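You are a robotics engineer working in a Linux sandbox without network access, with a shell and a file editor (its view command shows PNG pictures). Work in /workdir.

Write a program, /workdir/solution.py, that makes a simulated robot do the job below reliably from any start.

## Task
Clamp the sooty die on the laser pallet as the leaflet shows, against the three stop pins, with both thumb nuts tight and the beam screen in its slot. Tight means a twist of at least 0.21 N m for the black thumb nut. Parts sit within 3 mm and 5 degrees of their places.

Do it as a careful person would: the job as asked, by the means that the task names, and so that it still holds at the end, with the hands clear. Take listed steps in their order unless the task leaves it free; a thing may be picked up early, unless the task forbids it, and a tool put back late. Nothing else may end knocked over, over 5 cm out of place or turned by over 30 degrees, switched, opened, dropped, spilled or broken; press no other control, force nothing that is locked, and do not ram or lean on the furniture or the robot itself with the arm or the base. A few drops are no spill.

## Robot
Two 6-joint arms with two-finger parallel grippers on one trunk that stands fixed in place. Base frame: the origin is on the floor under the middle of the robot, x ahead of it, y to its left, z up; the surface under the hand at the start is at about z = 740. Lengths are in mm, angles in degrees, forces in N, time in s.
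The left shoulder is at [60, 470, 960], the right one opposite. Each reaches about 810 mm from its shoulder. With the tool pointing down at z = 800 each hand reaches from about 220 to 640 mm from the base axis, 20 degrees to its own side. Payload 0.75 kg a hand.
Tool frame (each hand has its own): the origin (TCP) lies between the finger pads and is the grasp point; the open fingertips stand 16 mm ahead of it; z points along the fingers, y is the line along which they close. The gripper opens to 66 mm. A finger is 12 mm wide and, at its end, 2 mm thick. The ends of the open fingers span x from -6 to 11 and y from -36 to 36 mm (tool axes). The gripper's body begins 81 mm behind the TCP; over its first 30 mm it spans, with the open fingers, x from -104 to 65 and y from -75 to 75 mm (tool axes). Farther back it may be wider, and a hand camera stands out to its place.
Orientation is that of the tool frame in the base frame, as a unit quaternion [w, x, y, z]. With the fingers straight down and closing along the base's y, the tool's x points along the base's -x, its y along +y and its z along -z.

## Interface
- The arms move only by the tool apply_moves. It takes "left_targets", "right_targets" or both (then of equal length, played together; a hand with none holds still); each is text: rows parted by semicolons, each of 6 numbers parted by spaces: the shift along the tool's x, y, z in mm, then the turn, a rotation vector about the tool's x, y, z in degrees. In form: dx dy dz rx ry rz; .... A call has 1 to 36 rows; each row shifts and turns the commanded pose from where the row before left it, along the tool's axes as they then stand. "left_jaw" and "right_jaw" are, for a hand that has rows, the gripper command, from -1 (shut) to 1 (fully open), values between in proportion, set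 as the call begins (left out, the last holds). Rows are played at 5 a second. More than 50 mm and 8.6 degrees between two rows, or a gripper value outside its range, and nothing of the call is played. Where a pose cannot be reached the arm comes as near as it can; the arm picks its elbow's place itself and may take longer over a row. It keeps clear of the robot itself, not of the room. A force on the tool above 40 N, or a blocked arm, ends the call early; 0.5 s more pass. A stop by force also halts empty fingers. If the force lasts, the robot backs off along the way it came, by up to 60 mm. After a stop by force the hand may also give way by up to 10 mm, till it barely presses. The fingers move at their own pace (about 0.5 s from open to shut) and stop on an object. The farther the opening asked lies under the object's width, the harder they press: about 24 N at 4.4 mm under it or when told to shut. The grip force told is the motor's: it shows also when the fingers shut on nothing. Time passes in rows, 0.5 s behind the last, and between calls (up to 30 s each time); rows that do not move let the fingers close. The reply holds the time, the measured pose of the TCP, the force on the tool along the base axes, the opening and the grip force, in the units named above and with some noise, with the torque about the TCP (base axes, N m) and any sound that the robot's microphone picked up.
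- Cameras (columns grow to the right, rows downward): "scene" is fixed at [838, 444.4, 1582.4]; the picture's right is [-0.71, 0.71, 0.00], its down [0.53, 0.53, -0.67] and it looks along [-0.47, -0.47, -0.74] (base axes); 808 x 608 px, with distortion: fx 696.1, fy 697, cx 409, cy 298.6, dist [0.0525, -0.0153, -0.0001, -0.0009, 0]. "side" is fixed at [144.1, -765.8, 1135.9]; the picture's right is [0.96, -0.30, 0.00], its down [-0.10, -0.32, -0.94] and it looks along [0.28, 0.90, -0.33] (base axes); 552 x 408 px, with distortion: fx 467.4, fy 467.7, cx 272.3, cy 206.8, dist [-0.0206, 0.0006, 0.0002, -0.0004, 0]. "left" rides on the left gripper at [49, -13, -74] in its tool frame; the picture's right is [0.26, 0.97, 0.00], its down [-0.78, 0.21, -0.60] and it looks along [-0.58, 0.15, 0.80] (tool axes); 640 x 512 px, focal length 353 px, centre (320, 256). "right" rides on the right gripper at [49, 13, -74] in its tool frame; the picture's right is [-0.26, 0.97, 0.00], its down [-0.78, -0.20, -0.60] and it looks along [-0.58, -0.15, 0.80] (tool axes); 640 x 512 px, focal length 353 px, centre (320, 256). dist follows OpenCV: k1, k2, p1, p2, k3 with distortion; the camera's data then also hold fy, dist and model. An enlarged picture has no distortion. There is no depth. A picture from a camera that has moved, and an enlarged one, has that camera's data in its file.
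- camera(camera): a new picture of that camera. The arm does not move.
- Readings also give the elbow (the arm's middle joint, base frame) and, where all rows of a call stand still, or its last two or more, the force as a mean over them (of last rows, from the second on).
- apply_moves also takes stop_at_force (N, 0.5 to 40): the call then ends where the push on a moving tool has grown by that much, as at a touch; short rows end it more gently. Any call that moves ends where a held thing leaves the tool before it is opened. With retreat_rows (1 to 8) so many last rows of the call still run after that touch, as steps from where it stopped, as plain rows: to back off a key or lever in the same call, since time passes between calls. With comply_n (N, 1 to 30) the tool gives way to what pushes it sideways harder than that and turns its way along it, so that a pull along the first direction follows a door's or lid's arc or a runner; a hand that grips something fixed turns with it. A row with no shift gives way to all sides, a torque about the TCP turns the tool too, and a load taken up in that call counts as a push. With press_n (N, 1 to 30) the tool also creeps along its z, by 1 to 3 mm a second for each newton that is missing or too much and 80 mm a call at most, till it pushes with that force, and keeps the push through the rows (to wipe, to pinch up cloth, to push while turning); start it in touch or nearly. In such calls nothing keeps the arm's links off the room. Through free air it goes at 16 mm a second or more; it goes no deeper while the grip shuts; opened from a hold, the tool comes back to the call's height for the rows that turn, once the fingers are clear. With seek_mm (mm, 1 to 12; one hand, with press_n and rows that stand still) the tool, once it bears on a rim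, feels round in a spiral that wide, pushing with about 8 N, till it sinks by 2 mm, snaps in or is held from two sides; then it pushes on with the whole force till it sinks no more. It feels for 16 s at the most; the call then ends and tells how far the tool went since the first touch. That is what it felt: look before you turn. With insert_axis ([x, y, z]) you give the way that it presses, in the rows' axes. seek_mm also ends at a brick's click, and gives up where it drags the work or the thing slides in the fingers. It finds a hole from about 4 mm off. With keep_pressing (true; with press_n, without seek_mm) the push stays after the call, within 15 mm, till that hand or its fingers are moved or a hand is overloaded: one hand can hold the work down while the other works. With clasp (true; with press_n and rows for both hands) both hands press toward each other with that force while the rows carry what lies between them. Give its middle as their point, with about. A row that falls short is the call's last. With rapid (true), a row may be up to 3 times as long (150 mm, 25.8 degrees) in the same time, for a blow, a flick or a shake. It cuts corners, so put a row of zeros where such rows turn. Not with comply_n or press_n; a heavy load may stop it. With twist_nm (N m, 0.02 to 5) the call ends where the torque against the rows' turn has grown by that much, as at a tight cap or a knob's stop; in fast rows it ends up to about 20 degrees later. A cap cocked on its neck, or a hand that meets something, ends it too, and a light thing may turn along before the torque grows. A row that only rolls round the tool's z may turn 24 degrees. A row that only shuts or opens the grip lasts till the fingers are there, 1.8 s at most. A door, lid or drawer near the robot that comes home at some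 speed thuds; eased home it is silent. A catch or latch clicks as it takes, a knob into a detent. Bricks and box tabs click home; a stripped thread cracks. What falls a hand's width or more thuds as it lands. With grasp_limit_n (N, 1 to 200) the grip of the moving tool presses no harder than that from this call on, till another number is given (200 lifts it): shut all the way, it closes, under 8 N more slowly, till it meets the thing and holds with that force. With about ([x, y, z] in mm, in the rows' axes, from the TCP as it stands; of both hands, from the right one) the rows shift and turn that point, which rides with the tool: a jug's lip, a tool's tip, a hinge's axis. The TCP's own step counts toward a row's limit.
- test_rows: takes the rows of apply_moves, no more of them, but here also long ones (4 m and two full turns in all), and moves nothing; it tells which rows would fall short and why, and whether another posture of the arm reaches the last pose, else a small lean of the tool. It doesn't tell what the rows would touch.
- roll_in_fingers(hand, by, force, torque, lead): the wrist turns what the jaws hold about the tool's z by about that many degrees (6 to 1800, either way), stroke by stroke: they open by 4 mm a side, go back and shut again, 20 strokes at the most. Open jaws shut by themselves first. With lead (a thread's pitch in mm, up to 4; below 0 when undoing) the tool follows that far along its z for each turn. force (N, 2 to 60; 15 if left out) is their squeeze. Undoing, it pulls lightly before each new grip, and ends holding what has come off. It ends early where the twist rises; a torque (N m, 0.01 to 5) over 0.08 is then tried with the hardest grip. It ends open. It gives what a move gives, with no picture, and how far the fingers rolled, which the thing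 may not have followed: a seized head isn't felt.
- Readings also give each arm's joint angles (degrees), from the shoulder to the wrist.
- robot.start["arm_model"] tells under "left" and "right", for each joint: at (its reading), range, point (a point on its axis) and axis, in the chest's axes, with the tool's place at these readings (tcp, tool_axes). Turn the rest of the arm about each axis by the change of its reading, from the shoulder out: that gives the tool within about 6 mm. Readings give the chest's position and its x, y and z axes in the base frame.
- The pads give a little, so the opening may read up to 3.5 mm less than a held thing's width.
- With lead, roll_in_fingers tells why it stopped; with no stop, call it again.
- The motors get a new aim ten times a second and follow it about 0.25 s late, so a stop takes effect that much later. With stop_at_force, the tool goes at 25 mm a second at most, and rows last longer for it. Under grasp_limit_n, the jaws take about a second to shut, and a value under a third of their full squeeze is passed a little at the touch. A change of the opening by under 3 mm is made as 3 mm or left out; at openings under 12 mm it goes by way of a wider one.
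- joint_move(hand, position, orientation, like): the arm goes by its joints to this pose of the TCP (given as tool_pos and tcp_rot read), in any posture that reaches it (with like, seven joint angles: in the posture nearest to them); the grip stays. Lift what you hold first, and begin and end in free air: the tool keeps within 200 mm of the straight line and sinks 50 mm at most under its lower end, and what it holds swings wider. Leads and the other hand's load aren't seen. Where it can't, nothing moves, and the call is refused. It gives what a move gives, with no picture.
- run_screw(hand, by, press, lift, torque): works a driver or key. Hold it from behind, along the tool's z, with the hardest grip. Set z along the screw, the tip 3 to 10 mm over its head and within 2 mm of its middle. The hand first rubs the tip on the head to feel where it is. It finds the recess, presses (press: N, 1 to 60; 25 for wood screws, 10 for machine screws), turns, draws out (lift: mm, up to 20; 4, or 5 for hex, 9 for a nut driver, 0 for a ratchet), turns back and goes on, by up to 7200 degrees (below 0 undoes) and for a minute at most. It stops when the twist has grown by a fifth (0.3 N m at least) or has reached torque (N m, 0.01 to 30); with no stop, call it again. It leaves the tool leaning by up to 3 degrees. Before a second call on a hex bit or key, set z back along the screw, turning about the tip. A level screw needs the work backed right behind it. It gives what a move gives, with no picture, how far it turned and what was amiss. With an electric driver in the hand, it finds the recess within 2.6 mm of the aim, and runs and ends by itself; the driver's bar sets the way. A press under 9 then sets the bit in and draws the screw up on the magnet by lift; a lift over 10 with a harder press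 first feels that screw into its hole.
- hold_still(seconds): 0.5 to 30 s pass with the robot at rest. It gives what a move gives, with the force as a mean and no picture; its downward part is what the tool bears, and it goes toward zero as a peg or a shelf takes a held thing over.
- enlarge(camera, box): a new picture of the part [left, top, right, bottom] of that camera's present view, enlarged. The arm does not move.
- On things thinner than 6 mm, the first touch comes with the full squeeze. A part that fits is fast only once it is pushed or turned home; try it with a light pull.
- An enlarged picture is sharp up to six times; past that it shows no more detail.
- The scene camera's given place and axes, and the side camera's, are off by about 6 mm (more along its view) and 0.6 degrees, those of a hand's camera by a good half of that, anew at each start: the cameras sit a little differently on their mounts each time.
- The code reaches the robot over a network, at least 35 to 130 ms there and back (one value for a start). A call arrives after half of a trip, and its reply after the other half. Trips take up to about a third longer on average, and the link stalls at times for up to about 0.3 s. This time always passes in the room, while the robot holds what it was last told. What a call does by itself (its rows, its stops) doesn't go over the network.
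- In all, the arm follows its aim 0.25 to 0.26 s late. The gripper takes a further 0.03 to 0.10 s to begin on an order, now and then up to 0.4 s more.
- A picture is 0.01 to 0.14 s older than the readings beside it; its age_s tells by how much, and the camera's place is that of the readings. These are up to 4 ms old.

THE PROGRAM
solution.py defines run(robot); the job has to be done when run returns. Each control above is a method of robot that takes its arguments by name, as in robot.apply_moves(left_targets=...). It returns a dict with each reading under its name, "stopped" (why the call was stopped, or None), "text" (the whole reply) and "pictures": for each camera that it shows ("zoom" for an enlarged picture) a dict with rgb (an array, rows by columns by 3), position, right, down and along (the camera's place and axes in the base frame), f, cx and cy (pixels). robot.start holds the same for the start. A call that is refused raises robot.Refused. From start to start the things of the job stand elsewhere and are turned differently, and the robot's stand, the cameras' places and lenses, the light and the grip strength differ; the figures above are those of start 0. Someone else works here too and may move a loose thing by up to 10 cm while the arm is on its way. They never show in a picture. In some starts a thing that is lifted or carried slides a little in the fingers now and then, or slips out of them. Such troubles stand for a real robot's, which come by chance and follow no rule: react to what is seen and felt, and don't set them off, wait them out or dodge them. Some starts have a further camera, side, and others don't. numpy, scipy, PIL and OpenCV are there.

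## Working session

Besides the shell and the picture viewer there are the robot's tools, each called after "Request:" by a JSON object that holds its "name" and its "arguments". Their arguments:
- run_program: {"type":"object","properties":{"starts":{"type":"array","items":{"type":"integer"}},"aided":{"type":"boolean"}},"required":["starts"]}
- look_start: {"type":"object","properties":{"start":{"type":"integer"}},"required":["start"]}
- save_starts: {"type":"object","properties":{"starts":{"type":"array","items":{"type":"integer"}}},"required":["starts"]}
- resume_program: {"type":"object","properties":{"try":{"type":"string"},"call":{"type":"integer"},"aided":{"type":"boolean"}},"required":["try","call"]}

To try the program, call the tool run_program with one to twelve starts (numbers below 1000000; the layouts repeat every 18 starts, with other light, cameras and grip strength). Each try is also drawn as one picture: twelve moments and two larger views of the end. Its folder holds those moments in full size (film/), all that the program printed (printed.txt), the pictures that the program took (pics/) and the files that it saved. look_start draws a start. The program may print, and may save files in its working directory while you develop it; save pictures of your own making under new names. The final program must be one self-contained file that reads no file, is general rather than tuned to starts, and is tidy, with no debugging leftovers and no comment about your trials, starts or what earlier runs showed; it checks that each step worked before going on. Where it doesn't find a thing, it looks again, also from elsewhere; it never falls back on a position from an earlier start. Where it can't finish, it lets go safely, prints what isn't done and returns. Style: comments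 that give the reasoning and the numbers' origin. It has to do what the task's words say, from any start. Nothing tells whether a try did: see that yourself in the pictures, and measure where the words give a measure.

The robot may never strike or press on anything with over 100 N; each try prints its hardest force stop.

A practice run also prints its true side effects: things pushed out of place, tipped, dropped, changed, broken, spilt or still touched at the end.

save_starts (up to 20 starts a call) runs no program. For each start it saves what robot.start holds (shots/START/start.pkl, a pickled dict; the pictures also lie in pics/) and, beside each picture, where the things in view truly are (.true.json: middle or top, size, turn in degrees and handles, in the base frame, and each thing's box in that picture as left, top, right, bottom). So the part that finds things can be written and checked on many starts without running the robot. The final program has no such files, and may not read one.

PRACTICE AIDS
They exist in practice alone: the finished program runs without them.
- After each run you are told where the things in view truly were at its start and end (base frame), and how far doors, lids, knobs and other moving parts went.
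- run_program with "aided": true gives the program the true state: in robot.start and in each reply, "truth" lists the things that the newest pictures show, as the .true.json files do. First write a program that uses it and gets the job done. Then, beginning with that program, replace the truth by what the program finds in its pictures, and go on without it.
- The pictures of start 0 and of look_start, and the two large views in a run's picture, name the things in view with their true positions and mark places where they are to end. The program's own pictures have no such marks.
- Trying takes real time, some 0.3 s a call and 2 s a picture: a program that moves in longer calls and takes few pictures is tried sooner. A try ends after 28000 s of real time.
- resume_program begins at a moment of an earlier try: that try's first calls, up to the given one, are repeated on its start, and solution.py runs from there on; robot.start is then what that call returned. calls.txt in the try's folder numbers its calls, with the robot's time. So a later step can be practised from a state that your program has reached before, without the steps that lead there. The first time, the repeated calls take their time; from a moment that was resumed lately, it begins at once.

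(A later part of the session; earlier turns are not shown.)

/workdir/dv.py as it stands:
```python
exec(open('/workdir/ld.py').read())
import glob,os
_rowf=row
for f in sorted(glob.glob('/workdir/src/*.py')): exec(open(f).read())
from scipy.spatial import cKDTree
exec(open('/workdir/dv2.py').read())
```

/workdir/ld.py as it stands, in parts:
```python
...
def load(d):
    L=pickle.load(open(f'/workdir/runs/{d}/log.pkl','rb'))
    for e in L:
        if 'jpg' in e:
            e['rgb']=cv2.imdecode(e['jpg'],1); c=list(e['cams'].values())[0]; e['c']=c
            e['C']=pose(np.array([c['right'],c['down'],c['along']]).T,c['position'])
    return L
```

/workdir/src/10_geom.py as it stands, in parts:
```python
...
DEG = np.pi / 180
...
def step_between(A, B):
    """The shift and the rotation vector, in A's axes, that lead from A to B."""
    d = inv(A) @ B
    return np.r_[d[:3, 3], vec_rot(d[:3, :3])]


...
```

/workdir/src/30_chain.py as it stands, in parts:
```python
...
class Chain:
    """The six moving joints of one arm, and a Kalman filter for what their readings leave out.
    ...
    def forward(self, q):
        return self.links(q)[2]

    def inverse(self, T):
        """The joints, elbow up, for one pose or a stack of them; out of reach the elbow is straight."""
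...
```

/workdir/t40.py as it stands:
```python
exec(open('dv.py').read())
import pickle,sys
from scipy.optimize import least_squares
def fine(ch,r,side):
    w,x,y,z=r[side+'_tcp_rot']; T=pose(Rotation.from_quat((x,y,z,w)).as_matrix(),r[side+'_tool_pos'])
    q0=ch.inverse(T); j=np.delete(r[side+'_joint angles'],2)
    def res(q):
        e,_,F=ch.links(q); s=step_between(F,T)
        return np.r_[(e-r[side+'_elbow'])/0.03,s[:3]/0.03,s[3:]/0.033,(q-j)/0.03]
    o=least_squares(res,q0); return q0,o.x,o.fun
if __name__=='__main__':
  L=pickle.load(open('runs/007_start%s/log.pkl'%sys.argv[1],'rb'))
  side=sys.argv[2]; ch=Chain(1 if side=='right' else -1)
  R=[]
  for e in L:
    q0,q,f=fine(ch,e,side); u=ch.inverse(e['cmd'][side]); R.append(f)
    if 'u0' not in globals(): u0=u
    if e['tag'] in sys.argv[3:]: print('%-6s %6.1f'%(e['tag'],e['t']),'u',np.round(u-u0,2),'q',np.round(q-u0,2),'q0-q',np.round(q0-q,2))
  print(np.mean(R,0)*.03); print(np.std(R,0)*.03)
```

```bash
cd /workdir; sed -i 's|(e-r\[side+._elbow.\])/0.03|(e-r[side+"_elbow"])/0.3|' t40.py; python t40.py 5 left j0 j1 j2 j3 j4 ax2 | cut -c1-130
```

```text
ax2      23.6 u [ 0.    0.02  0.06  0.   -0.08 -0.  ] q [ 0.05 -0.36  0.31 -0.32  0.17  0.5 ] q0-q [-0.02 -0.06  0.11  0.06 -0.12 
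ax2      24.4 u [ 0.    0.05  0.11  0.   -0.16 -0.  ] q [ 0.05 -0.34  0.27 -0.32  0.18  0.5 ] q0-q [-0.02 -0.05  0.09  0.06 -0.1  
ax2      25.2 u [ 0.    0.07  0.17  0.   -0.24 -0.01] q [ 0.05 -0.32  0.22 -0.32  0.21  0.5 ] q0-q [-0.02 -0.05  0.11  0.06 -0.11 
ax2      26.0 u [ 0.    0.09  0.22  0.   -0.31 -0.01] q [ 0.04 -0.3   0.21 -0.31  0.2   0.5 ] q0-q [-0.02 -0.05  0.1   0.06 -0.1  
ax2      26.8 u [ 0.    0.12  0.28  0.   -0.39 -0.01] q [ 0.06 -0.21  0.17 -0.34  0.13  0.45] q0-q [ 0.02 -0.    0.   -0.04 -0.01 
ax2      27.6 u [ 0.    0.14  0.33  0.   -0.47 -0.01] q [ 0.06 -0.16  0.16 -0.34  0.06  0.45] q0-q [ 0.01  0.02 -0.04 -0.04  0.04 
ax2      28.4 u [ 0.    0.16  0.38  0.01 -0.55 -0.02] q [ 0.06 -0.1   0.16 -0.34  0.    0.45] q0-q [ 0.01  0.02 -0.04 -0.04  0.05 
ax2      29.1 u [ 0.    0.19  0.44  0.01 -0.63 -0.02] q [ 0.06 -0.08  0.12 -0.36 -0.    0.45] q0-q [ 0.02 -0.06  0.11 -0.06 -0.12 
ax2      29.9 u [ 0.    0.21  0.49  0.01 -0.7  -0.02] q [ 0.06  0.06  0.09 -0.34 -0.04  0.45] q0-q [ 0.01 -0.02  0.04 -0.03 -0.04 
ax2      30.7 u [ 0.    0.24  0.55  0.01 -0.78 -0.02] q [ 0.05  0.06  0.11 -0.33 -0.25  0.45] q0-q [ 0.   -0.07  0.13  0.   -0.15 
ax2      31.5 u [ 0.    0.26  0.6   0.01 -0.86 -0.02] q [ 0.05  0.07  0.12 -0.33 -0.26  0.44] q0-q [-0.   -0.08  0.17  0.01 -0.19 
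ax2      32.3 u [ 0.    0.29  0.65  0.01 -0.94 -0.03] q [ 0.03  0.09  0.11 -0.33 -0.36  0.44] q0-q [-0.    0.   -0.    0.   -0.   
ax2      33.1 u [ 0.    0.31  0.7   0.01 -1.01 -0.03] q [ 0.03  0.09  0.14 -0.33 -0.41  0.44] q0-q [-0.    0.01 -0.02  0.    0.02 
ax2      33.9 u [ 0.    0.34  0.76  0.01 -1.09 -0.03] q [ 0.03  0.11  0.15 -0.33 -0.43  0.44] q0-q [-0.   -0.    0.    0.   -0.   
ax2      34.6 u [ 0.    0.36  0.81  0.01 -1.17 -0.03] q [ 0.05  0.11  0.31 -0.33 -0.68  0.44] q0-q [ 0.01 -0.02  0.04 -0.03 -0.04 
ax2      35.4 u [ 0.    0.39  0.86  0.01 -1.25 -0.04] q [ 0.05  0.11  0.38 -0.33 -0.72  0.44] q0-q [ 0.01 -0.03  0.07 -0.02 -0.07 
ax2      36.2 u [ 0.    0.36  0.81  0.01 -1.17 -0.03] q [ 0.05  0.14  0.37 -0.34 -0.74  0.44] q0-q [ 0.01 -0.04  0.07 -0.02 -0.08 
ax2      37.0 u [ 0.    0.34  0.76  0.01 -1.09 -0.03] q [ 0.05  0.16  0.38 -0.34 -0.76  0.44] q0-q [ 0.01 -0.04  0.09 -0.02 -0.1  
ax2      37.8 u [ 0.    0.31  0.7   0.01 -1.01 -0.03] q [ 0.04  0.17  0.39 -0.34 -0.76  0.44] q0-q [ 0.01 -0.06  0.12 -0.02 -0.14 
ax2      38.6 u [ 0.    0.29  0.65  0.01 -0.94 -0.03] q [ 0.04  0.18  0.39 -0.34 -0.77  0.44] q0-q [ 0.01 -0.07  0.13 -0.02 -0.15 
ax2      39.4 u [ 0.    0.26  0.6   0.01 -0.86 -0.02] q [ 0.04  0.21  0.34 -0.36 -0.62  0.44] q0-q [ 0.02  0.04 -0.07 -0.05  0.08 
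ax2      40.1 u [ 0.    0.24  0.55  0.01 -0.78 -0.02] q [ 0.04  0.21  0.34 -0.36 -0.62  0.44] q0-q [ 0.02  0.04 -0.07 -0.05  0.08 
ax2      40.9 u [ 0.    0.21  0.49  0.01 -0.7  -0.02] q [ 0.03  0.21  0.34 -0.31 -0.56  0.43] q0-q [-0.01 -0.04  0.07  0.03 -0.08 
ax2      41.7 u [ 0.    0.19  0.44  0.01 -0.63 -0.02] q [ 0.04  0.22  0.33 -0.31 -0.41  0.39] q0-q [-0.02 -0.07  0.14  0.08 -0.16 
ax2      42.5 u [ 0.    0.16  0.38  0.01 -0.55 -0.02] q [ 0.03  0.23  0.32 -0.31 -0.42  0.39] q0-q [-0.03 -0.06  0.12  0.08 -0.13 
ax2      43.3 u [ 0.    0.14  0.33  0.   -0.47 -0.01] q [ 0.03  0.24  0.28 -0.31 -0.37  0.39] q0-q [-0.03 -0.07  0.15  0.08 -0.17 
ax2      44.0 u [ 0.    0.12  0.28  0.   -0.39 -0.01] q [ 0.04  0.26  0.17 -0.33 -0.14  0.39] q0-q [-0.01  0.02 -0.04  0.04  0.04 
ax2      44.8 u [ 0.    0.09  0.22  0.   -0.31 -0.01] q [ 0.04  0.27  0.06 -0.33 -0.05  0.39] q0-q [-0.01  0.03 -0.05  0.04  0.05 
ax2      45.6 u [ 0.    0.07  0.17  0.   -0.24 -0.01] q [ 0.04  0.28 -0.04 -0.33  0.07  0.39] q0-q [-0.01 -0.    0.01  0.04 -0.01 
ax2      46.5 u [ 0.    0.05  0.11  0.   -0.16 -0.  ] q [ 0.03  0.3  -0.09 -0.33  0.11  0.39] q0-q [-0.02 -0.01  0.02  0.05 -0.02 
ax2      47.3 u [ 0.    0.02  0.06  0.   -0.08 -0.  ] q [ 0.05  0.29 -0.13 -0.37  0.18  0.4 ] q0-q [ 0.01 -0.01  0.01 -0.04 -0.01 
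ax2      48.1 u [ 0.  0.  0.  0. -0. -0.] q [ 0.04  0.32 -0.21 -0.38  0.26  0.4 ] q0-q [ 0.01 -0.02  0.04 -0.04 -0.05  0.03]
j0       99.2 u [ 0.12  0.    0.    0.    0.   -0.  ] q [ 0.15  1.11 -0.58 -0.33  0.42  0.45] q0-q [-0.03 -0.06  0.11  0.09 -0.11 
j0      100.0 u [ 0.24  0.    0.    0.   -0.   -0.  ] q [ 0.23  1.11 -0.59 -0.45  0.43  0.45] q0-q [ 0.01  0.   -0.   -0.04  0.01 
j0      100.8 u [ 0.36  0.    0.    0.   -0.   -0.  ] q [ 0.39  1.07 -0.57 -0.53  0.43  0.42] q0-q [ 0.   -0.07  0.14 -0.   -0.15 
j0      101.6 u [ 0.48  0.    0.    0.    0.   -0.  ] q [ 0.41  1.08 -0.63 -0.45  0.47  0.23] q0-q [ 0.02 -0.07  0.13 -0.07 -0.15 
j0      102.4 u [ 0.6  0.   0.   0.   0.  -0. ] q [ 0.53  1.07 -0.61 -0.43  0.45  0.24] q0-q [-0.   -0.08  0.16  0.01 -0.17  0.04]
j0      103.2 u [ 0.72  0.    0.   -0.    0.   -0.  ] q [ 0.58  1.06 -0.61 -0.43  0.44  0.21] q0-q [-0.   -0.06  0.12  0.01 -0.14 
j0      104.0 u [ 0.84  0.    0.   -0.    0.   -0.  ] q [ 0.76  1.06 -0.64 -0.43  0.42  0.23] q0-q [ 0.   -0.02  0.05 -0.01 -0.06 
j0      104.8 u [ 0.96  0.    0.   -0.   -0.   -0.  ] q [ 0.79  1.07 -0.67 -0.35  0.45  0.13] q0-q [ 0.02  0.07 -0.14 -0.05  0.14 
j0      105.5 u [ 0.84  0.    0.   -0.    0.   -0.  ] q [ 0.79  1.04 -0.65 -0.32  0.42  0.  ] q0-q [-0.01 -0.03  0.06  0.02 -0.07 
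j0      106.3 u [ 0.72  0.    0.   -0.    0.   -0.  ] q [ 0.8   1.04 -0.65 -0.26  0.42 -0.  ] q0-q [ 0.02 -0.03  0.07 -0.05 -0.08 
j0      107.1 u [ 0.6  0.   0.   0.   0.  -0. ] q [ 0.74  1.03 -0.64 -0.22  0.43 -0.09] q0-q [-0.01 -0.06  0.12  0.04 -0.13 -0.01]
j0      107.9 u [ 0.48  0.    0.    0.    0.   -0.  ] q [ 0.67  1.02 -0.63 -0.22  0.43 -0.12] q0-q [-0.02 -0.07  0.13  0.06 -0.15 
j0      108.7 u [ 0.36  0.    0.    0.   -0.   -0.  ] q [ 0.49  1.01 -0.59 -0.2   0.38 -0.09] q0-q [-0.01 -0.05  0.1   0.05 -0.11 
j0      109.4 u [ 0.24  0.    0.    0.   -0.   -0.  ] q [ 0.35  1.01 -0.57 -0.23  0.4  -0.03] q0-q [ 0.01 -0.05  0.1  -0.04 -0.11 
j0      110.2 u [ 0.12  0.    0.    0.    0.   -0.  ] q [ 0.31  0.95 -0.52 -0.45  0.37  0.31] q0-q [-0.01 -0.09  0.17  0.02 -0.19 
j0      111.0 u [0. 0. 0. 0. 0. 0.] q [ 0.22  0.95 -0.52 -0.33  0.39  0.2 ] q0-q [-0.02 -0.04  0.08  0.06 -0.08 -0.04]
j1      112.0 u [ 0.    0.36  0.    0.   -0.   -0.  ] q [ 0.18  1.   -0.55 -0.34  0.43  0.13] q0-q [ 0.01 -0.05  0.11 -0.04 -0.12 
j1      112.8 u [ 0.    0.72  0.   -0.    0.   -0.  ] q [ 0.18  0.97 -0.16 -0.3   0.01  0.12] q0-q [-0.01 -0.02  0.05  0.04 -0.06 
j1      113.5 u [-0.    1.08  0.    0.   -0.   -0.  ] q [ 0.19  0.97 -0.14 -0.34  0.02  0.13] q0-q [ 0.01 -0.02  0.05 -0.04 -0.06 
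j1      114.3 u [ 0.    1.44  0.   -0.   -0.   -0.  ] q [ 0.15  1.17 -0.2  -0.35  0.37  0.12] q0-q [ 0.   -0.04  0.08 -0.   -0.08 
j1      115.1 u [ 0.   1.8  0.  -0.   0.  -0. ] q [ 0.15  1.32 -0.17 -0.35  0.15  0.11] q0-q [ 0.   -0.01  0.02 -0.   -0.03  0.02]
j1      115.9 u [-0.    2.16  0.    0.   -0.   -0.  ] q [ 0.13  1.72 -0.16 -0.36  0.08  0.13] q0-q [ 0.01 -0.08  0.16 -0.03 -0.17 
j1      116.7 u [-0.    2.52  0.   -0.    0.   -0.  ] q [ 0.11  1.9  -0.14 -0.31  0.15  0.11] q0-q [-0.01 -0.03  0.07  0.02 -0.07 
j1      117.5 u [ 0.    2.88  0.    0.   -0.   -0.  ] q [ 0.12  2.4  -0.11 -0.33  0.37  0.07] q0-q [-0.01 -0.06  0.11  0.03 -0.12 
j1      118.2 u [-0.    2.52  0.   -0.    0.   -0.  ] q [ 0.12  2.47 -0.13 -0.33  0.33  0.07] q0-q [-0.01 -0.06  0.11  0.03 -0.13 
j1      119.0 u [-0.    2.16  0.    0.   -0.   -0.  ] q [ 0.11  2.49 -0.21 -0.32  0.56  0.07] q0-q [-0.02 -0.1   0.2   0.05 -0.22 
j1      119.8 u [ 0.   1.8  0.  -0.   0.  -0. ] q [ 0.1   2.5  -0.28 -0.24  0.62  0.1 ] q0-q [ 0.   -0.03  0.05 -0.01 -0.05  0.01]
j1      120.6 u [ 0.    1.44  0.   -0.   -0.   -0.  ] q [ 0.07  2.49 -0.33 -0.34  0.35 -0.01] q0-q [-0.   -0.01  0.02  0.01 -0.02 
j1      121.4 u [-0.    1.08  0.    0.   -0.   -0.  ] q [ 0.06  2.5  -0.82 -0.39  0.88  0.  ] q0-q [ 0.02 -0.03  0.06 -0.07 -0.07 
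j1      122.2 u [ 0.    0.72  0.   -0.    0.   -0.  ] q [ 0.06  2.47 -0.84 -0.18  0.67 -0.08] q0-q [ 0.02  0.04 -0.08 -0.08  0.08 
j1      122.9 u [ 0.    0.36  0.    0.   -0.   -0.  ] q [ 0.06  2.44 -0.8  -0.28  0.56 -0.09] q0-q [ 0.02 -0.06  0.12 -0.04 -0.13 
j1      123.7 u [0. 0. 0. 0. 0. 0.] q [ 0.06  2.04 -0.63 -0.32  0.37 -0.08] q0-q [-0.01 -0.01  0.03  0.02 -0.03  0.01]
j2      124.5 u [ 0.    0.    0.12 -0.   -0.    0.  ] q [ 0.06  1.86 -0.46 -0.35  0.17 -0.08] q0-q [ 0.01 -0.03  0.05 -0.02 -0.05 
j2      125.3 u [ 0.    0.    0.24  0.   -0.   -0.  ] q [ 0.06  1.87 -0.38 -0.27  0.29 -0.09] q0-q [ 0.01 -0.02  0.04 -0.04 -0.04 
j2      126.0 u [-0.    0.    0.36  0.   -0.   -0.  ] q [ 0.04  1.85 -0.38 -0.21  0.3  -0.04] q0-q [-0.   -0.03  0.06  0.01 -0.07 
j2      126.8 u [ 0.    0.    0.48  0.   -0.   -0.  ] q [ 0.03  1.81 -0.02 -0.27  0.17 -0.11] q0-q [-0.   -0.06  0.12  0.   -0.14 
j2      127.6 u [ 0.   0.   0.6  0.  -0.   0. ] q [ 0.04  1.78 -0.   -0.36  0.17 -0.09] q0-q [ 0.01 -0.04  0.07 -0.02 -0.08  0.03]
j2      128.4 u [-0.    0.    0.72  0.   -0.   -0.  ] q [ 0.04  1.74  0.39 -0.34  0.06 -0.1 ] q0-q [-0.01 -0.06  0.11  0.03 -0.13 
j2      129.2 u [ 0.    0.    0.84  0.   -0.   -0.  ] q [ 0.04  1.71  0.46 -0.34  0.04 -0.1 ] q0-q [-0.01 -0.08  0.15  0.03 -0.16 
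j2      130.0 u [ 0.    0.    0.96 -0.   -0.   -0.  ] q [ 0.05  1.69  0.47 -0.34  0.15  0.09] q0-q [-0.02 -0.06  0.12  0.05 -0.13 
j2      130.8 u [ 0.    0.    0.84  0.   -0.   -0.  ] q [ 0.07  1.68  0.45 -0.38  0.16  0.22] q0-q [ 0.02 -0.02  0.03 -0.05 -0.04 
j2      131.5 u [-0.    0.    0.72  0.   -0.   -0.  ] q [ 0.07  1.67  0.43 -0.38  0.19  0.22] q0-q [ 0.02 -0.02  0.04 -0.05 -0.04 
j2      132.3 u [ 0.   0.   0.6  0.  -0.   0. ] q [ 0.03  1.64  0.41 -0.37  0.3   0.21] q0-q [ 0.01  0.02 -0.03 -0.02  0.04  0.03]
j2      133.1 u [ 0.    0.    0.48  0.   -0.   -0.  ] q [ 0.06  1.63  0.39 -0.47  0.28  0.23] q0-q [ 0.02  0.01 -0.01 -0.07  0.01 
j2      133.9 u [-0.    0.    0.36  0.   -0.   -0.  ] q [ 0.08  1.63  0.06 -0.45  0.46  0.17] q0-q [-0.    0.01 -0.02  0.    0.02 
j2      134.7 u [ 0.    0.    0.24  0.   -0.   -0.  ] q [ 0.08  1.62 -0.06 -0.46  0.56  0.17] q0-q [-0.    0.04 -0.07  0.01  0.08 
j2      135.5 u [ 0.    0.    0.12 -0.   -0.    0.  ] q [ 0.08  1.6  -0.34 -0.32  0.66  0.21] q0-q [-0.01 -0.03  0.07  0.03 -0.07 
j2      136.2 u [0. 0. 0. 0. 0. 0.] q [ 0.07  1.61 -0.41 -0.37  0.7   0.21] q0-q [ 0.01  0.01 -0.01 -0.04  0.02  0.04]
j3      137.0 u [0.   0.   0.   0.12 0.   0.  ] q [ 0.08  1.56 -0.41 -0.44  0.67  0.22] q0-q [ 0.   -0.02  0.05 -0.01 -0.05  0.04]
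j3      137.8 u [ 0.    0.    0.    0.24  0.   -0.  ] q [ 0.07  1.54 -0.47 -0.23  0.65  0.19] q0-q [-0.01  0.01 -0.02  0.02  0.02 
j3      138.6 u [ 0.    0.    0.    0.36  0.   -0.  ] q [ 0.07  1.52 -0.47 -0.25  0.56  0.19] q0-q [-0.    0.02 -0.03  0.    0.04 
j3      139.4 u [ 0.    0.    0.    0.48  0.   -0.  ] q [ 0.08  1.53 -0.54 -0.24  0.58  0.2 ] q0-q [ 0.    0.04 -0.08 -0.    0.09 
j3      140.1 u [ 0.   0.   0.   0.6  0.  -0. ] q [ 0.11  1.5  -0.54 -0.25  0.57  0.21] q0-q [ 0.02 -0.02  0.04 -0.04 -0.04  0.05]
j3      141.0 u [ 0.    0.    0.    0.72  0.   -0.  ] q [ 0.1   1.53 -0.83  0.36  0.76  0.13] q0-q [ 0.01 -0.01  0.02 -0.04 -0.03 
j3      141.8 u [ 0.    0.    0.    0.84  0.   -0.  ] q [ 0.1   1.52 -0.87  0.36  0.83  0.13] q0-q [ 0.01 -0.02  0.03 -0.04 -0.04 
j3      142.6 u [0.   0.   0.   0.96 0.   0.  ] q [ 0.11  1.48 -0.83  0.39  0.75  0.13] q0-q [-0.   -0.07  0.14  0.01 -0.16  0.03]
j3      143.4 u [ 0.    0.    0.    0.84  0.   -0.  ] q [ 0.09  1.43 -0.8   0.44  0.76  0.11] q0-q [ 0.01 -0.07  0.14 -0.04 -0.16 
j3      144.3 u [ 0.    0.    0.    0.72  0.   -0.  ] q [ 0.1   1.43 -0.83  0.42  0.77  0.18] q0-q [ 0.05 -0.02  0.03 -0.16 -0.04 
j3      145.1 u [ 0.   0.   0.   0.6  0.  -0. ] q [ 0.08  1.42 -0.73  0.24  0.44  0.13] q0-q [ 0.02 -0.09  0.18 -0.06 -0.2   0.08]
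j3      145.8 u [ 0.    0.    0.    0.48  0.   -0.  ] q [ 0.09  1.41 -0.72  0.24  0.44  0.13] q0-q [ 0.02 -0.1   0.2  -0.06 -0.22 
j3      146.6 u [ 0.    0.    0.    0.36  0.   -0.  ] q [ 0.09  1.41 -0.72  0.24  0.44  0.13] q0-q [ 0.02 -0.1   0.2  -0.06 -0.22 
j3      147.4 u [ 0.    0.    0.    0.24  0.   -0.  ] q [ 0.09  1.39 -0.72  0.24  0.46  0.13] q0-q [ 0.02 -0.1   0.19 -0.06 -0.2  
j3      148.4 u [0.   0.   0.   0.12 0.   0.  ] q [ 0.09  1.37 -0.72 -0.03  0.47  0.12] q0-q [ 0.   -0.03  0.06 -0.01 -0.06  0.04]
j3      149.2 u [0. 0. 0. 0. 0. 0.] q [ 0.1   1.37 -0.71 -0.1   0.37  0.13] q0-q [-0.01 -0.05  0.09  0.02 -0.1   0.03]
j4      150.1 u [ 0.    0.    0.   -0.    0.12 -0.  ] q [ 0.07  1.38 -0.73 -0.31  0.44  0.15] q0-q [-0.   -0.04  0.09  0.   -0.1  
j4      151.1 u [ 0.    0.    0.    0.    0.24 -0.  ] q [ 0.08  1.36 -0.72 -0.34  0.56  0.15] q0-q [ 0.02 -0.01  0.03 -0.05 -0.04 
j4      151.8 u [ 0.    0.    0.    0.    0.36 -0.  ] q [ 0.07  1.33 -0.63 -0.35  0.55  0.15] q0-q [ 0.02 -0.06  0.11 -0.04 -0.12 
j4      152.6 u [ 0.    0.    0.    0.    0.48 -0.  ] q [ 0.08  1.29 -0.54 -0.34  0.47  0.15] q0-q [ 0.02 -0.04  0.07 -0.05 -0.08 
j4      153.4 u [ 0.   0.   0.  -0.   0.6 -0. ] q [ 0.06  1.28 -0.54 -0.24  0.56  0.13] q0-q [-0.   -0.03  0.07  0.   -0.07  0.04]
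j4      154.2 u [ 0.    0.    0.   -0.    0.72 -0.  ] q [ 0.06  1.23 -0.36 -0.22  0.59  0.13] q0-q [-0.01 -0.08  0.15  0.02 -0.16 
j4      155.0 u [ 0.    0.    0.   -0.    0.84 -0.  ] q [ 0.06  1.22 -0.33 -0.16  0.58  0.08] q0-q [-0.    0.01 -0.02  0.01  0.02 
j4      155.8 u [ 0.    0.    0.   -0.    0.96 -0.  ] q [ 0.07  1.26 -0.4  -0.44  1.36  0.12] q0-q [ 0.   -0.05  0.1  -0.01 -0.11 
j4      156.6 u [ 0.    0.    0.   -0.    0.84 -0.  ] q [ 0.08  1.24 -0.38 -0.34  1.37  0.11] q0-q [-0.   -0.08  0.16  0.   -0.18 
j4      157.3 u [ 0.    0.    0.   -0.    0.72 -0.  ] q [ 0.08  1.23 -0.41 -0.34  1.36  0.11] q0-q [-0.   -0.05  0.1   0.   -0.11 
j4      158.1 u [ 0.   0.   0.  -0.   0.6 -0. ] q [ 0.1   1.23 -0.5  -0.35  1.37  0.12] q0-q [ 0.01 -0.06  0.12 -0.03 -0.14  0.05]
j4      158.9 u [ 0.    0.    0.    0.    0.48 -0.  ] q [ 0.08  1.21 -0.52 -0.31  1.36  0.11] q0-q [-0.02 -0.05  0.1   0.05 -0.11 
j4      159.7 u [ 0.    0.    0.    0.    0.36 -0.  ] q [ 0.08  1.2  -0.47 -0.33  0.56  0.15] q0-q [ 0.01  0.   -0.01 -0.03  0.01 
j4      160.6 u [ 0.    0.    0.    0.    0.24 -0.  ] q [ 0.09  1.18 -0.41 -0.33  0.45  0.16] q0-q [ 0.02 -0.03  0.06 -0.06 -0.06 
j4      161.3 u [ 0.    0.    0.   -0.    0.12 -0.  ] q [ 0.08  1.17 -0.43 -0.28  0.44  0.14] q0-q [ 0.04  0.   -0.   -0.11 -0.   
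j4      162.1 u [0. 0. 0. 0. 0. 0.] q [ 0.08  1.17 -0.46 -0.28  0.44  0.14] q0-q [ 0.04  0.03 -0.06 -0.11  0.06  0.14]
[ 0.   -0.    0.    0.   -0.    0.   -0.01 -0.03 -0.02 -0.01  0.01 -0.    0.01 -0.02  0.02]
[0.03 0.03 0.03 0.01 0.   0.   0.04 0.04 0.03 0.03 0.03 0.03 0.02 0.03 0.02]
```

```bash
cd /workdir; cat > t41.py <<'E'
import sys
exec(open('t40.py').read().split("if __name__")[0])
L=pickle.load(open('runs/007_start5/log.pkl','rb'))
side=sys.argv[1]; ch=Chain(1 if side=='right' else -1)
def jac(q):
    T=ch.forward(q); J=np.zeros((6,6))
    for j in range(6):
        s=step_between(T,ch.forward(q+np.eye(6)[j]*.01))*100
        J[:,j]=np.r_[T[:3,:3]@s[:3]/1000/DEG,T[:3,:3]@s[3:]]
    return J
U=[];Q=[];TT=[];tags=[]
for e in L:
    q0,q,f=fine(ch,e,side); u=ch.inverse(e['cmd'][side])
    w=np.r_[e[side+'_wrist_force'],e[side+'_torque']]
    U.append(u);Q.append(q);TT.append(-jac(q).T@w);tags.append(e['tag'])
U,Q,TT=map(np.array,(U,Q,TT))
for j in range(6):
    A=np.c_[U[:,j]-Q[:,j],np.ones(len(U))]; c=np.linalg.lstsq(A,TT[:,j],rcond=None)[0]; print(j,c,np.std(TT[:,j]-A@c),np.std(TT[:,j]))
np.savez('stair_%s.npz'%side,U=U,Q=Q,T=TT,tags=tags)
for k,t in enumerate(tags):
    if t in sys.argv[2:]: print(t,np.round(U[k]-U[0],2),np.round(Q[k]-U[0],2),np.round(TT[k],2))
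E
python t41.py left hold hold3 zero j4 j3 j1
```

```text
0 [ 0.81 -0.01] 0.3282895160205868 0.33830775867047164
1 [-0.15 -0.37] 0.8888832305557145 0.8958342627296263
2 [ 3.21 -1.48] 1.3403538105157597 1.7917436665564908
3 [ 0.17 -0.05] 0.11116072910164523 0.11230174565841822
4 [-1.4  -0.59] 1.1673059177408227 1.204637025747993
5 [0.02 0.01] 0.024611352984128528 0.024858284451597885
hold [0. 0. 0. 0. 0. 0.] [ 0.02 -0.58  0.48 -0.44  0.37  0.58] [ 0.08 -0.55 -1.86  0.1  -1.49  0.01]
hold [0. 0. 0. 0. 0. 0.] [ 0.02 -0.57  0.46 -0.44  0.36  0.58] [-0.21 -0.87 -1.82 -0.04 -1.3   0.02]
hold [0. 0. 0. 0. 0. 0.] [ 0.04 -0.58  0.49 -0.45  0.28  0.59] [ 0.1  -0.03 -1.25  0.08 -1.19  0.01]
hold [0. 0. 0. 0. 0. 0.] [ 0.05 -0.55  0.43 -0.48  0.3   0.6 ] [-0.21 -0.75 -1.67  0.   -1.23  0.02]
hold [0. 0. 0. 0. 0. 0.] [ 0.05 -0.54  0.41 -0.47  0.29  0.6 ] [ 0.24 -0.02 -0.98  0.13 -0.92  0.04]
hold3 [0. 0. 0. 0. 0. 0.] [ 0.06 -0.48  0.33 -0.43  0.25  0.6 ] [ 0.12 -0.16 -0.89  0.08 -0.79 -0.01]
hold3 [0. 0. 0. 0. 0. 0.] [ 0.05 -0.42  0.26 -0.36  0.24  0.53] [ 0.02 -0.22 -0.83  0.07 -0.66  0.  ]
hold3 [0. 0. 0. 0. 0. 0.] [ 0.06 -0.4   0.27 -0.35  0.19  0.53] [ 0.22  0.21 -0.56  0.07 -0.63 -0.01]
zero [ 0.  0.  0.  0. -0. -0.] [ 0.06 -0.39  0.26 -0.35  0.19  0.53] [-0.11 -0.28 -0.97 -0.03 -0.77 -0.03]
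zero [ 0.  0.  0.  0. -0. -0.] [ 0.05 -0.39  0.3  -0.36  0.21  0.53] [ 0.1   0.61 -0.15  0.04 -0.44 -0.  ]
zero [ 0.  0.  0.  0. -0. -0.] [ 0.05 -0.39  0.3  -0.36  0.21  0.53] [-0.04  0.01 -0.62  0.04 -0.58  0.01]
zero [ 0.  0.  0.  0. -0. -0.] [ 0.06 -0.38  0.29 -0.35  0.19  0.53] [ 0.03  0.22 -0.42  0.04 -0.49  0.  ]
zero [ 0.  0.  0.  0. -0. -0.] [ 0.06 -0.37  0.3  -0.35  0.19  0.53] [-0.28  0.   -0.61 -0.03 -0.58  0.01]
zero [ 0.  0.  0.  0. -0. -0.] [ 0.05 -0.37  0.3  -0.32  0.18  0.5 ] [-0.18 -0.16 -0.78 -0.08 -0.64 -0.01]
j1 [ 0.    0.36  0.    0.   -0.   -0.  ] [ 0.18  1.   -0.55 -0.34  0.43  0.13] [-0.19 -0.85 -1.27  0.   -0.66  0.03]
j1 [ 0.    0.72  0.   -0.    0.   -0.  ] [ 0.18  0.97 -0.16 -0.3   0.01  0.12] [-0.24  1.47  2.33 -0.05  1.31  0.  ]
j1 [-0.    1.08  0.    0.   -0.   -0.  ] [ 0.19  0.97 -0.14 -0.34  0.02  0.13] [-0.14 -0.11 -0.09 -0.06 -0.02 -0.02]
j1 [ 0.    1.44  0.   -0.   -0.   -0.  ] [ 0.15  1.17 -0.2  -0.35  0.37  0.12] [-0.09 -1.07 -2.4  -0.01 -1.56  0.01]
j1 [ 0.   1.8  0.  -0.   0.  -0. ] [ 0.15  1.32 -0.17 -0.35  0.15  0.11] [-0.19  0.88  0.1  -0.06 -0.43 -0.01]
j1 [-0.    2.16  0.    0.   -0.   -0.  ] [ 0.13  1.72 -0.16 -0.36  0.08  0.13] [-0.04 -0.74 -1.91  0.   -1.28  0.  ]
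j1 [-0.    2.52  0.   -0.    0.   -0.  ] [ 0.11  1.9  -0.14 -0.31  0.15  0.11] [-0.17  0.53  0.22 -0.03 -0.09 -0.02]
j1 [ 0.    2.88  0.    0.   -0.   -0.  ] [ 0.12  2.4  -0.11 -0.33  0.37  0.07] [-0.   -0.81 -2.15 -0.02 -1.46 -0.05]
j1 [-0.    2.52  0.   -0.    0.   -0.  ] [ 0.12  2.47 -0.13 -0.33  0.33  0.07] [-0.21  0.3   0.07 -0.   -0.19  0.01]
j1 [-0.    2.16  0.    0.   -0.   -0.  ] [ 0.11  2.49 -0.21 -0.32  0.56  0.07] [ 0.33 -1.37 -2.43  0.16 -1.42  0.02]
j1 [ 0.   1.8  0.  -0.   0.  -0. ] [ 0.1   2.5  -0.28 -0.24  0.62  0.1 ] [-0.56 -1.06 -1.26 -0.14 -0.61 -0.02]
j1 [ 0.    1.44  0.   -0.   -0.   -0.  ] [ 0.07  2.49 -0.33 -0.34  0.35 -0.01] [ 0.68  0.92  2.15  0.16  1.39 -0.04]
j1 [-0.    1.08  0.    0.   -0.   -0.  ] [ 0.06  2.5  -0.82 -0.39  0.88  0.  ] [-0.15 -1.27 -1.83 -0.09 -0.95 -0.01]
j1 [ 0.    0.72  0.   -0.    0.   -0.  ] [ 0.06  2.47 -0.84 -0.18  0.67 -0.08] [-0.47 -0.06  1.36 -0.13  1.12  0.  ]
j1 [ 0.    0.36  0.    0.   -0.   -0.  ] [ 0.06  2.44 -0.8  -0.28  0.56 -0.09] [-0.03  0.19  2.25 -0.09  1.86 -0.03]
j1 [0. 0. 0. 0. 0. 0.] [ 0.06  2.04 -0.63 -0.32  0.37 -0.08] [-0.01  0.62  2.73 -0.07  2.08  0.  ]
j3 [0.   0.   0.   0.12 0.   0.  ] [ 0.08  1.56 -0.41 -0.44  0.67  0.22] [ 0.32 -1.78 -1.89  0.11 -0.92 -0.01]
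j3 [ 0.    0.    0.    0.24  0.   -0.  ] [ 0.07  1.54 -0.47 -0.23  0.65  0.19] [-0.36 -0.76  0.25 -0.05  0.48  0.02]
j3 [ 0.    0.    0.    0.36  0.   -0.  ] [ 0.07  1.52 -0.47 -0.25  0.56  0.19] [-0.13 -0.41  0.37  0.04  0.41  0.05]
j3 [ 0.    0.    0.    0.48  0.   -0.  ] [ 0.08  1.53 -0.54 -0.24  0.58  0.2 ] [ 0.51 -0.42 -0.08  0.22  0.07  0.02]
j3 [ 0.   0.   0.   0.6  0.  -0. ] [ 0.11  1.5  -0.54 -0.25  0.57  0.21] [ 0.24 -0.95 -0.43  0.16 -0.    0.06]
j3 [ 0.    0.    0.    0.72  0.   -0.  ] [ 0.1   1.53 -0.83  0.36  0.76  0.13] [ 0.13 -1.52 -1.48  0.12 -0.56  0.  ]
j3 [ 0.    0.    0.    0.84  0.   -0.  ] [ 0.1   1.52 -0.87  0.36  0.83  0.13] [-0.   -0.98 -0.77  0.07 -0.21  0.  ]
j3 [0.   0.   0.   0.96 0.   0.  ] [ 0.11  1.48 -0.83  0.39  0.75  0.13] [ 0.1  -0.4   0.26  0.11  0.38  0.05]
j3 [ 0.    0.    0.    0.84  0.   -0.  ] [ 0.09  1.43 -0.8   0.44  0.76  0.11] [ 0.01 -0.64 -0.27  0.07  0.06 -0.01]
j3 [ 0.    0.    0.    0.72  0.   -0.  ] [ 0.1   1.43 -0.83  0.42  0.77  0.18] [-0.15  0.47  1.46  0.01  1.    0.01]
j3 [ 0.   0.   0.   0.6  0.  -0. ] [ 0.08  1.42 -0.73  0.24  0.44  0.13] [-0.21  0.77  2.38 -0.15  1.68 -0.01]
j3 [ 0.    0.    0.    0.48  0.   -0.  ] [ 0.09  1.41 -0.72  0.24  0.44  0.13] [-0.06  0.61  2.2  -0.08  1.58 -0.03]
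j3 [ 0.    0.    0.    0.36  0.   -0.  ] [ 0.09  1.41 -0.72  0.24  0.44  0.13] [ 0.08 -0.3   0.38 -0.08  0.5  -0.04]
j3 [ 0.    0.    0.    0.24  0.   -0.  ] [ 0.09  1.39 -0.72  0.24  0.46  0.13] [-0.07 -0.79  0.33 -0.04  0.67 -0.02]
j3 [0.   0.   0.   0.12 0.   0.  ] [ 0.09  1.37 -0.72 -0.03  0.47  0.12] [ 0.22  0.31  1.7  -0.01  1.29  0.  ]
j3 [0. 0. 0. 0. 0. 0.] [ 0.1   1.37 -0.71 -0.1   0.37  0.13] [ 0.36  0.01  0.96  0.08  0.81 -0.01]
j4 [ 0.    0.    0.   -0.    0.12 -0.  ] [ 0.07  1.38 -0.73 -0.31  0.44  0.15] [-0.53  0.13  0.56 -0.25  0.54 -0.02]
j4 [ 0.    0.    0.    0.    0.24 -0.  ] [ 0.08  1.36 -0.72 -0.34  0.56  0.15] [ 0.17  0.99  1.96 -0.02  1.24 -0.01]
j4 [ 0.    0.    0.    0.    0.36 -0.  ] [ 0.07  1.33 -0.63 -0.35  0.55  0.15] [0.16 0.73 2.35 0.01 1.65 0.  ]
j4 [ 0.    0.    0.    0.    0.48 -0.  ] [ 0.08  1.29 -0.54 -0.34  0.47  0.15] [0.5  0.78 2.55 0.1  1.87 0.01]
j4 [ 0.   0.   0.  -0.   0.6 -0. ] [ 0.06  1.28 -0.54 -0.24  0.56  0.13] [-0.03 -0.53  0.41  0.06  0.7   0.04]
j4 [ 0.    0.    0.   -0.    0.72 -0.  ] [ 0.06  1.23 -0.36 -0.22  0.59  0.13] [-0.46  0.6   2.53 -0.12  1.94  0.02]
j4 [ 0.    0.    0.   -0.    0.84 -0.  ] [ 0.06  1.22 -0.33 -0.16  0.58  0.08] [-0.16  0.59  2.34 -0.01  1.85  0.  ]
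j4 [ 0.    0.    0.   -0.    0.96 -0.  ] [ 0.07  1.26 -0.4  -0.44  1.36  0.12] [ 0.17 -1.09 -1.31  0.02 -0.57  0.01]
j4 [ 0.    0.    0.   -0.    0.84 -0.  ] [ 0.08  1.24 -0.38 -0.34  1.37  0.11] [-0.14 -0.09  0.71 -0.02  0.6  -0.01]
j4 [ 0.    0.    0.   -0.    0.72 -0.  ] [ 0.08  1.23 -0.41 -0.34  1.36  0.11] [-0.31 -0.33  0.34 -0.05  0.38  0.01]
j4 [ 0.   0.   0.  -0.   0.6 -0. ] [ 0.1   1.23 -0.5  -0.35  1.37  0.12] [-0.55 -1.45 -1.93 -0.11 -1.    0.03]
j4 [ 0.    0.    0.    0.    0.48 -0.  ] [ 0.08  1.21 -0.52 -0.31  1.36  0.11] [ 0.13 -1.77 -2.16  0.12 -1.07 -0.01]
j4 [ 0.    0.    0.    0.    0.36 -0.  ] [ 0.08  1.2  -0.47 -0.33  0.56  0.15] [-0.16  1.05  2.51 -0.    1.67 -0.01]
j4 [ 0.    0.    0.    0.    0.24 -0.  ] [ 0.09  1.18 -0.41 -0.33  0.45  0.16] [-0.13  0.02  1.23 -0.05  1.03 -0.03]
j4 [ 0.    0.    0.   -0.    0.12 -0.  ] [ 0.08  1.17 -0.43 -0.28  0.44  0.14] [-0.17 -1.37 -1.65  0.04 -0.78  0.02]
j4 [0. 0. 0. 0. 0. 0.] [ 0.08  1.17 -0.46 -0.28  0.44  0.14] [ 0.32 -0.92 -1.27  0.21 -0.64  0.04]
```

```bash
cd /workdir; python - <<'E'
import numpy as np
np.set_printoptions(precision=2,suppress=True,linewidth=200)
for side in ('left',):
    d=np.load('stair_%s.npz'%side); U,Q,tags=d['U'],d['Q'],d['tags']
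    for k,t in enumerate(tags):
        if t in('j5','away','back','dither','zero2'): print('%-7s'%t,U[k]-U[0],Q[k]-U[0])
E
python t41.py right j4 j5 | cut -c1-100
```

```text
j5      [0.   0.   0.   0.   0.   0.12] [ 0.09  1.17 -0.51 -0.28  0.48  0.15]
j5      [0.   0.   0.   0.   0.   0.24] [ 0.06  1.15 -0.49 -0.26  0.46  0.14]
j5      [0.   0.   0.   0.   0.   0.36] [ 0.07  1.13 -0.38 -0.28  0.14  0.42]
j5      [0.   0.   0.   0.   0.   0.48] [ 0.06  1.12 -0.34 -0.24  0.09  0.41]
j5      [0.  0.  0.  0.  0.  0.6] [ 0.06  1.11 -0.31 -0.24  0.09  0.41]
j5      [0.   0.   0.   0.   0.   0.72] [ 0.06  1.08 -0.25 -0.24  0.05  0.41]
j5      [0.   0.   0.   0.   0.   0.84] [ 0.06  1.1  -0.33 -0.25  0.34  0.57]
j5      [0.   0.   0.   0.   0.   0.96] [ 0.06  1.08 -0.33 -0.27  0.33  0.64]
j5      [0.   0.   0.   0.   0.   0.84] [ 0.06  1.06 -0.36 -0.27  0.34  0.64]
j5      [0.   0.   0.   0.   0.   0.72] [ 0.06  1.07 -0.42 -0.27  0.37  0.64]
j5      [0.  0.  0.  0.  0.  0.6] [ 0.02  1.06 -0.46 -0.24  0.43  0.62]
j5      [0.   0.   0.   0.   0.   0.48] [ 0.03  1.04 -0.47 -0.46  0.41  0.63]
j5      [0.   0.   0.   0.   0.   0.36] [ 0.03  1.04 -0.51 -0.46  0.46  0.63]
j5      [0.   0.   0.   0.   0.   0.24] [ 0.04  1.04 -0.52 -0.46  0.46  0.63]
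j5      [0.   0.   0.   0.   0.   0.12] [ 0.05  1.05 -0.55 -0.33  0.44  0.24]
j5      [0. 0. 0. 0. 0. 0.] [ 0.04  1.03 -0.54 -0.29  0.44  0.23]
away    [ 0.02  0.16 -1.54 -0.02  1.37  0.06] [ 0.05  1.03 -1.46 -0.3   1.67  0.2 ]
back    [ 0.  0.  0.  0. -0. -0.] [ 0.03  1.   -0.64 -0.27  0.6   0.23]
dither  [0. 0. 0. 0. 0. 0.] [ 0.17  0.95 -0.81 -0.44  0.64  0.42]
zero2   [ 0.  0.  0.  0. -0. -0.] [ 0.17  0.95 -0.82 -0.46  0.65  0.47]
away    [ 0.35  0.91 -2.35 -0.08  1.43  0.41] [ 0.16  0.99 -2.42 -0.43  1.78  0.43]
back    [ 0.  0.  0.  0. -0. -0.] [ 0.18  0.93 -1.12 -0.45  0.85  0.43]
dither  [0. 0. 0. 0. 0. 0.] [ 0.12  0.91 -0.31 -0.45  0.22  0.34]
zero2   [ 0.  0.  0.  0. -0. -0.] [ 0.11  0.89 -0.32 -0.35  0.28  0.32]
away    [-1.68  1.22 -0.85  0.31 -0.33 -1.78] [-1.64  1.05 -0.84 -0.01  0.18 -1.49]
back    [ 0.  0.  0.  0. -0. -0.] [-0.28  0.98 -0.72 -0.03  0.07 -0.11]
dither  [0. 0. 0. 0. 0. 0.] [ 0.09  1.04 -0.33 -0.38  0.26  0.21]
zero2   [ 0.  0.  0.  0. -0. -0.] [ 0.08  1.05 -0.38 -0.38  0.3   0.21]
away    [ 1.42 -1.24  2.15 -0.25 -0.94  1.47] [ 1.16  0.85  1.2  -0.35 -0.21  1.19]
back    [ 0.  0.  0.  0. -0. -0.] [ 0.15  0.89  0.15 -0.36  0.16  0.34]
dither  [0. 0. 0. 0. 0. 0.] [ 0.01  0.9  -0.58 -0.31  0.36  0.22]
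zero2   [ 0.  0.  0.  0. -0. -0.] [ 0.01  0.89 -0.59 -0.31  0.36  0.22]
away    [ 1.9  -2.88  7.62 -0.31 -4.78  1.88] [ 1.79 -0.81  6.76 -0.46 -4.36  1.89]
back    [ 0.  0.  0.  0. -0. -0.] [ 0.16 -0.13  0.25 -0.34 -0.37  0.32]
dither  [0. 0. 0. 0. 0. 0.] [ 0.06  1.22 -0.84 -0.34  0.34  0.18]
zero2   [ 0.  0.  0.  0. -0. -0.] [ 0.06  1.23 -0.85 -0.37  0.38  0.18]
away    [ 0.97 -0.28  1.11 -0.17 -0.86  0.99] [ 0.78  1.13  0.26 -0.37 -0.41  0.91]
back    [ 0.  0.  0.  0. -0. -0.] [ 0.15  1.17 -0.22 -0.39  0.08  0.3 ]
dither  [0. 0. 0. 0. 0. 0.] [ 0.07  1.14 -0.64 -0.36  0.35  0.18]
zero2   [ 0.  0.  0.  0. -0. -0.] [ 0.08  1.13 -0.65 -0.36  0.35  0.19]
away    [-1.14 -0.83  1.74  0.22 -0.88 -1.23] [-1.01  1.1   0.72 -0.12 -0.22 -1.02]
back    [ 0.  0.  0.  0. -0. -0.] [-0.25  1.11 -0.17 -0.11  0.16 -0.25]
dither  [0. 0. 0. 0. 0. 0.] [ 0.07  1.1  -0.48 -0.4   0.25 -0.01]
zero2   [ 0.  0.  0.  0. -0. -0.] [ 0.06  1.08 -0.45 -0.36  0.23 -0.02]
away    [-0.43  3.61 -7.25  0.04  3.65 -0.34] [-0.32  3.5  -7.33 -0.33  3.8  -0.3 ]
back    [ 0.  0.  0.  0. -0. -0.] [-0.21  2.33 -1.19 -0.34  0.64 -0.37]
dither  [0. 0. 0. 0. 0. 0.] [ 0.01  1.76 -0.87 -0.33  0.43  0.12]
zero2   [ 0.  0.  0.  0. -0. -0.] [ 0.01  1.72 -0.83 -0.33  0.39  0.12]
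0 [ 0.29 -0.03] 0.22667870292659775 0.22970918110135055
1 [ 0.05 -0.25] 0.48864586409585203 0.4893343819550468
2 [3.27 0.24] 0.9038524762721152 1.2850855868888014
3 [-0.05 -0.03] 0.10270695239205498 0.10290097163416254
4 [-0.8   0.17] 0.6458164662220461 0.6633731937593459
5 [ 0.04 -0.02] 0.02276449598203841 0.024275275233193817
j4 [0.   0.   0.   0.   0.12 0.  ] [-0.12  0.49 -0.01  0.64  0.1  -0.27] [ 0.01 -0.65 -0.49 -0.03  0
j4 [0.   0.   0.   0.   0.24 0.  ] [-0.12  0.47  0.    0.64  0.09 -0.27] [-0.27 -0.4   0.25 -0.19  0
j4 [ 0.    0.    0.   -0.    0.36  0.  ] [-0.12  0.45 -0.    0.64  0.1  -0.27] [-0.05 -0.54 -0.08 -0
j4 [ 0.    0.    0.   -0.    0.48  0.  ] [-0.13  0.45  0.01  0.63  0.1  -0.27] [-0.33 -0.17  1.49 -0
j4 [ 0.   0.   0.  -0.   0.6  0. ] [-0.13  0.43  0.02  0.39  0.39 -0.21] [-0.19 -0.68 -0.82 -0.13 -0
j4 [ 0.    0.    0.   -0.    0.72  0.  ] [-0.13  0.43 -0.03  0.39  0.48 -0.11] [ 0.45 -0.71 -0.25  0
j4 [ 0.    0.    0.   -0.    0.84  0.  ] [-0.13  0.43 -0.03  0.39  0.48 -0.11] [ 0.22 -0.33  0.26  0
j4 [0.   0.   0.   0.   0.96 0.  ] [-0.12  0.41 -0.02  0.39  0.49 -0.11] [-0.03 -0.04  1.27 -0.07  0
j4 [ 0.    0.    0.   -0.    0.84  0.  ] [-0.12  0.39  0.01  0.4   0.47 -0.1 ] [ 0.23 -0.39  0.23  0
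j4 [ 0.    0.    0.   -0.    0.72  0.  ] [-0.12  0.38  0.01  0.4   0.48 -0.1 ] [ 0.27 -0.23  0.18  0
j4 [ 0.   0.   0.  -0.   0.6  0. ] [-0.1   0.39 -0.03  0.38  0.57 -0.09] [ 0.17 -0.47 -0.97  0.08 -0
j4 [ 0.    0.    0.   -0.    0.48  0.  ] [-0.1   0.42 -0.05  0.38  0.61 -0.09] [-0.1  -0.82 -0.77 -0
j4 [ 0.    0.    0.   -0.    0.36  0.  ] [-0.14  0.39 -0.03  0.6   0.48 -0.32] [-0.01 -0.02  0.49  0
j4 [0.   0.   0.   0.   0.24 0.  ] [-0.14  0.39 -0.02  0.62  0.42 -0.32] [-0.01 -0.18  0.56  0.03  0
j4 [0.   0.   0.   0.   0.12 0.  ] [-0.15  0.36 -0.01  0.67  0.37 -0.29] [-0.28 -0.41 -0.68 -0.03 -0
j4 [0. 0. 0. 0. 0. 0.] [-0.16  0.36 -0.07  0.62  0.25 -0.33] [ 0.14 -0.5  -0.26  0.02 -0.11 -0.01]
j5 [0.   0.   0.   0.   0.   0.12] [-0.16  0.36 -0.09  0.62  0.25 -0.33] [ 0.06  0.09  0.21  0.01 -0
j5 [0.   0.   0.   0.   0.   0.24] [-0.16  0.33 -0.07  0.62  0.21 -0.33] [-0.13 -0.29 -0.06 -0.07 -0
j5 [0.   0.   0.   0.   0.   0.36] [-0.16  0.34 -0.08  0.6   0.1  -0.33] [ 0.09  0.05  0.63 -0.04  0
j5 [0.   0.   0.   0.   0.   0.48] [-0.18  0.31 -0.06  0.47  0.1   0.13] [-0.12 -0.63 -0.61 -0.1  -0
j5 [0.  0.  0.  0.  0.  0.6] [-0.18  0.3  -0.07  0.47  0.1   0.23] [ 0.21 -0.5  -0.5   0.04 -0.13 -0
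j5 [0.   0.   0.   0.   0.   0.72] [-0.17  0.31 -0.11  0.47  0.14  0.23] [ 0.26  0.17  0.69  0.06  0
j5 [0.   0.   0.   0.   0.   0.84] [-0.17  0.29 -0.07  0.48  0.11  0.23] [ 0.18 -0.02  0.76  0.04  0
j5 [0.   0.   0.   0.   0.   0.96] [-0.15  0.28 -0.06  0.59  0.1   0.43] [-0.19 -0.42 -0.74 -0.05 -0
j5 [0.   0.   0.   0.   0.   0.84] [-0.14  0.3  -0.11  0.47  0.14  0.41] [ 0.39 -0.48 -0.68  0.15 -0
j5 [0.   0.   0.   0.   0.   0.72] [-0.15  0.3  -0.13  0.47  0.15  0.41] [-0.12 -0.45 -0.4  -0.03 -0
j5 [0.  0.  0.  0.  0.  0.6] [-0.15  0.29 -0.13  0.47  0.16  0.51] [0.09 0.27 1.02 0.02 0.52 0.01]
j5 [0.   0.   0.   0.   0.   0.48] [-0.15  0.29 -0.13  0.47  0.16  0.51] [-0.14  0.57  1.23 -0.11  0
j5 [0.   0.   0.   0.   0.   0.36] [-0.22  0.27 -0.11  0.68  0.13 -0.21] [ 0.19  0.    0.54  0.12  0
j5 [0.   0.   0.   0.   0.   0.24] [-0.23  0.27 -0.1   0.68  0.13 -0.22] [-0.09  0.05  0.54 -0.03  0
j5 [0.   0.   0.   0.   0.   0.12] [-0.24  0.29 -0.12  0.67  0.11 -0.22] [-0.29 -0.19  0.1  -0.11  0
j5 [0. 0. 0. 0. 0. 0.] [-0.22  0.28 -0.11  0.53  0.11 -0.29] [ 0.16  0.11  0.87 -0.02  0.49 -0.05]
```

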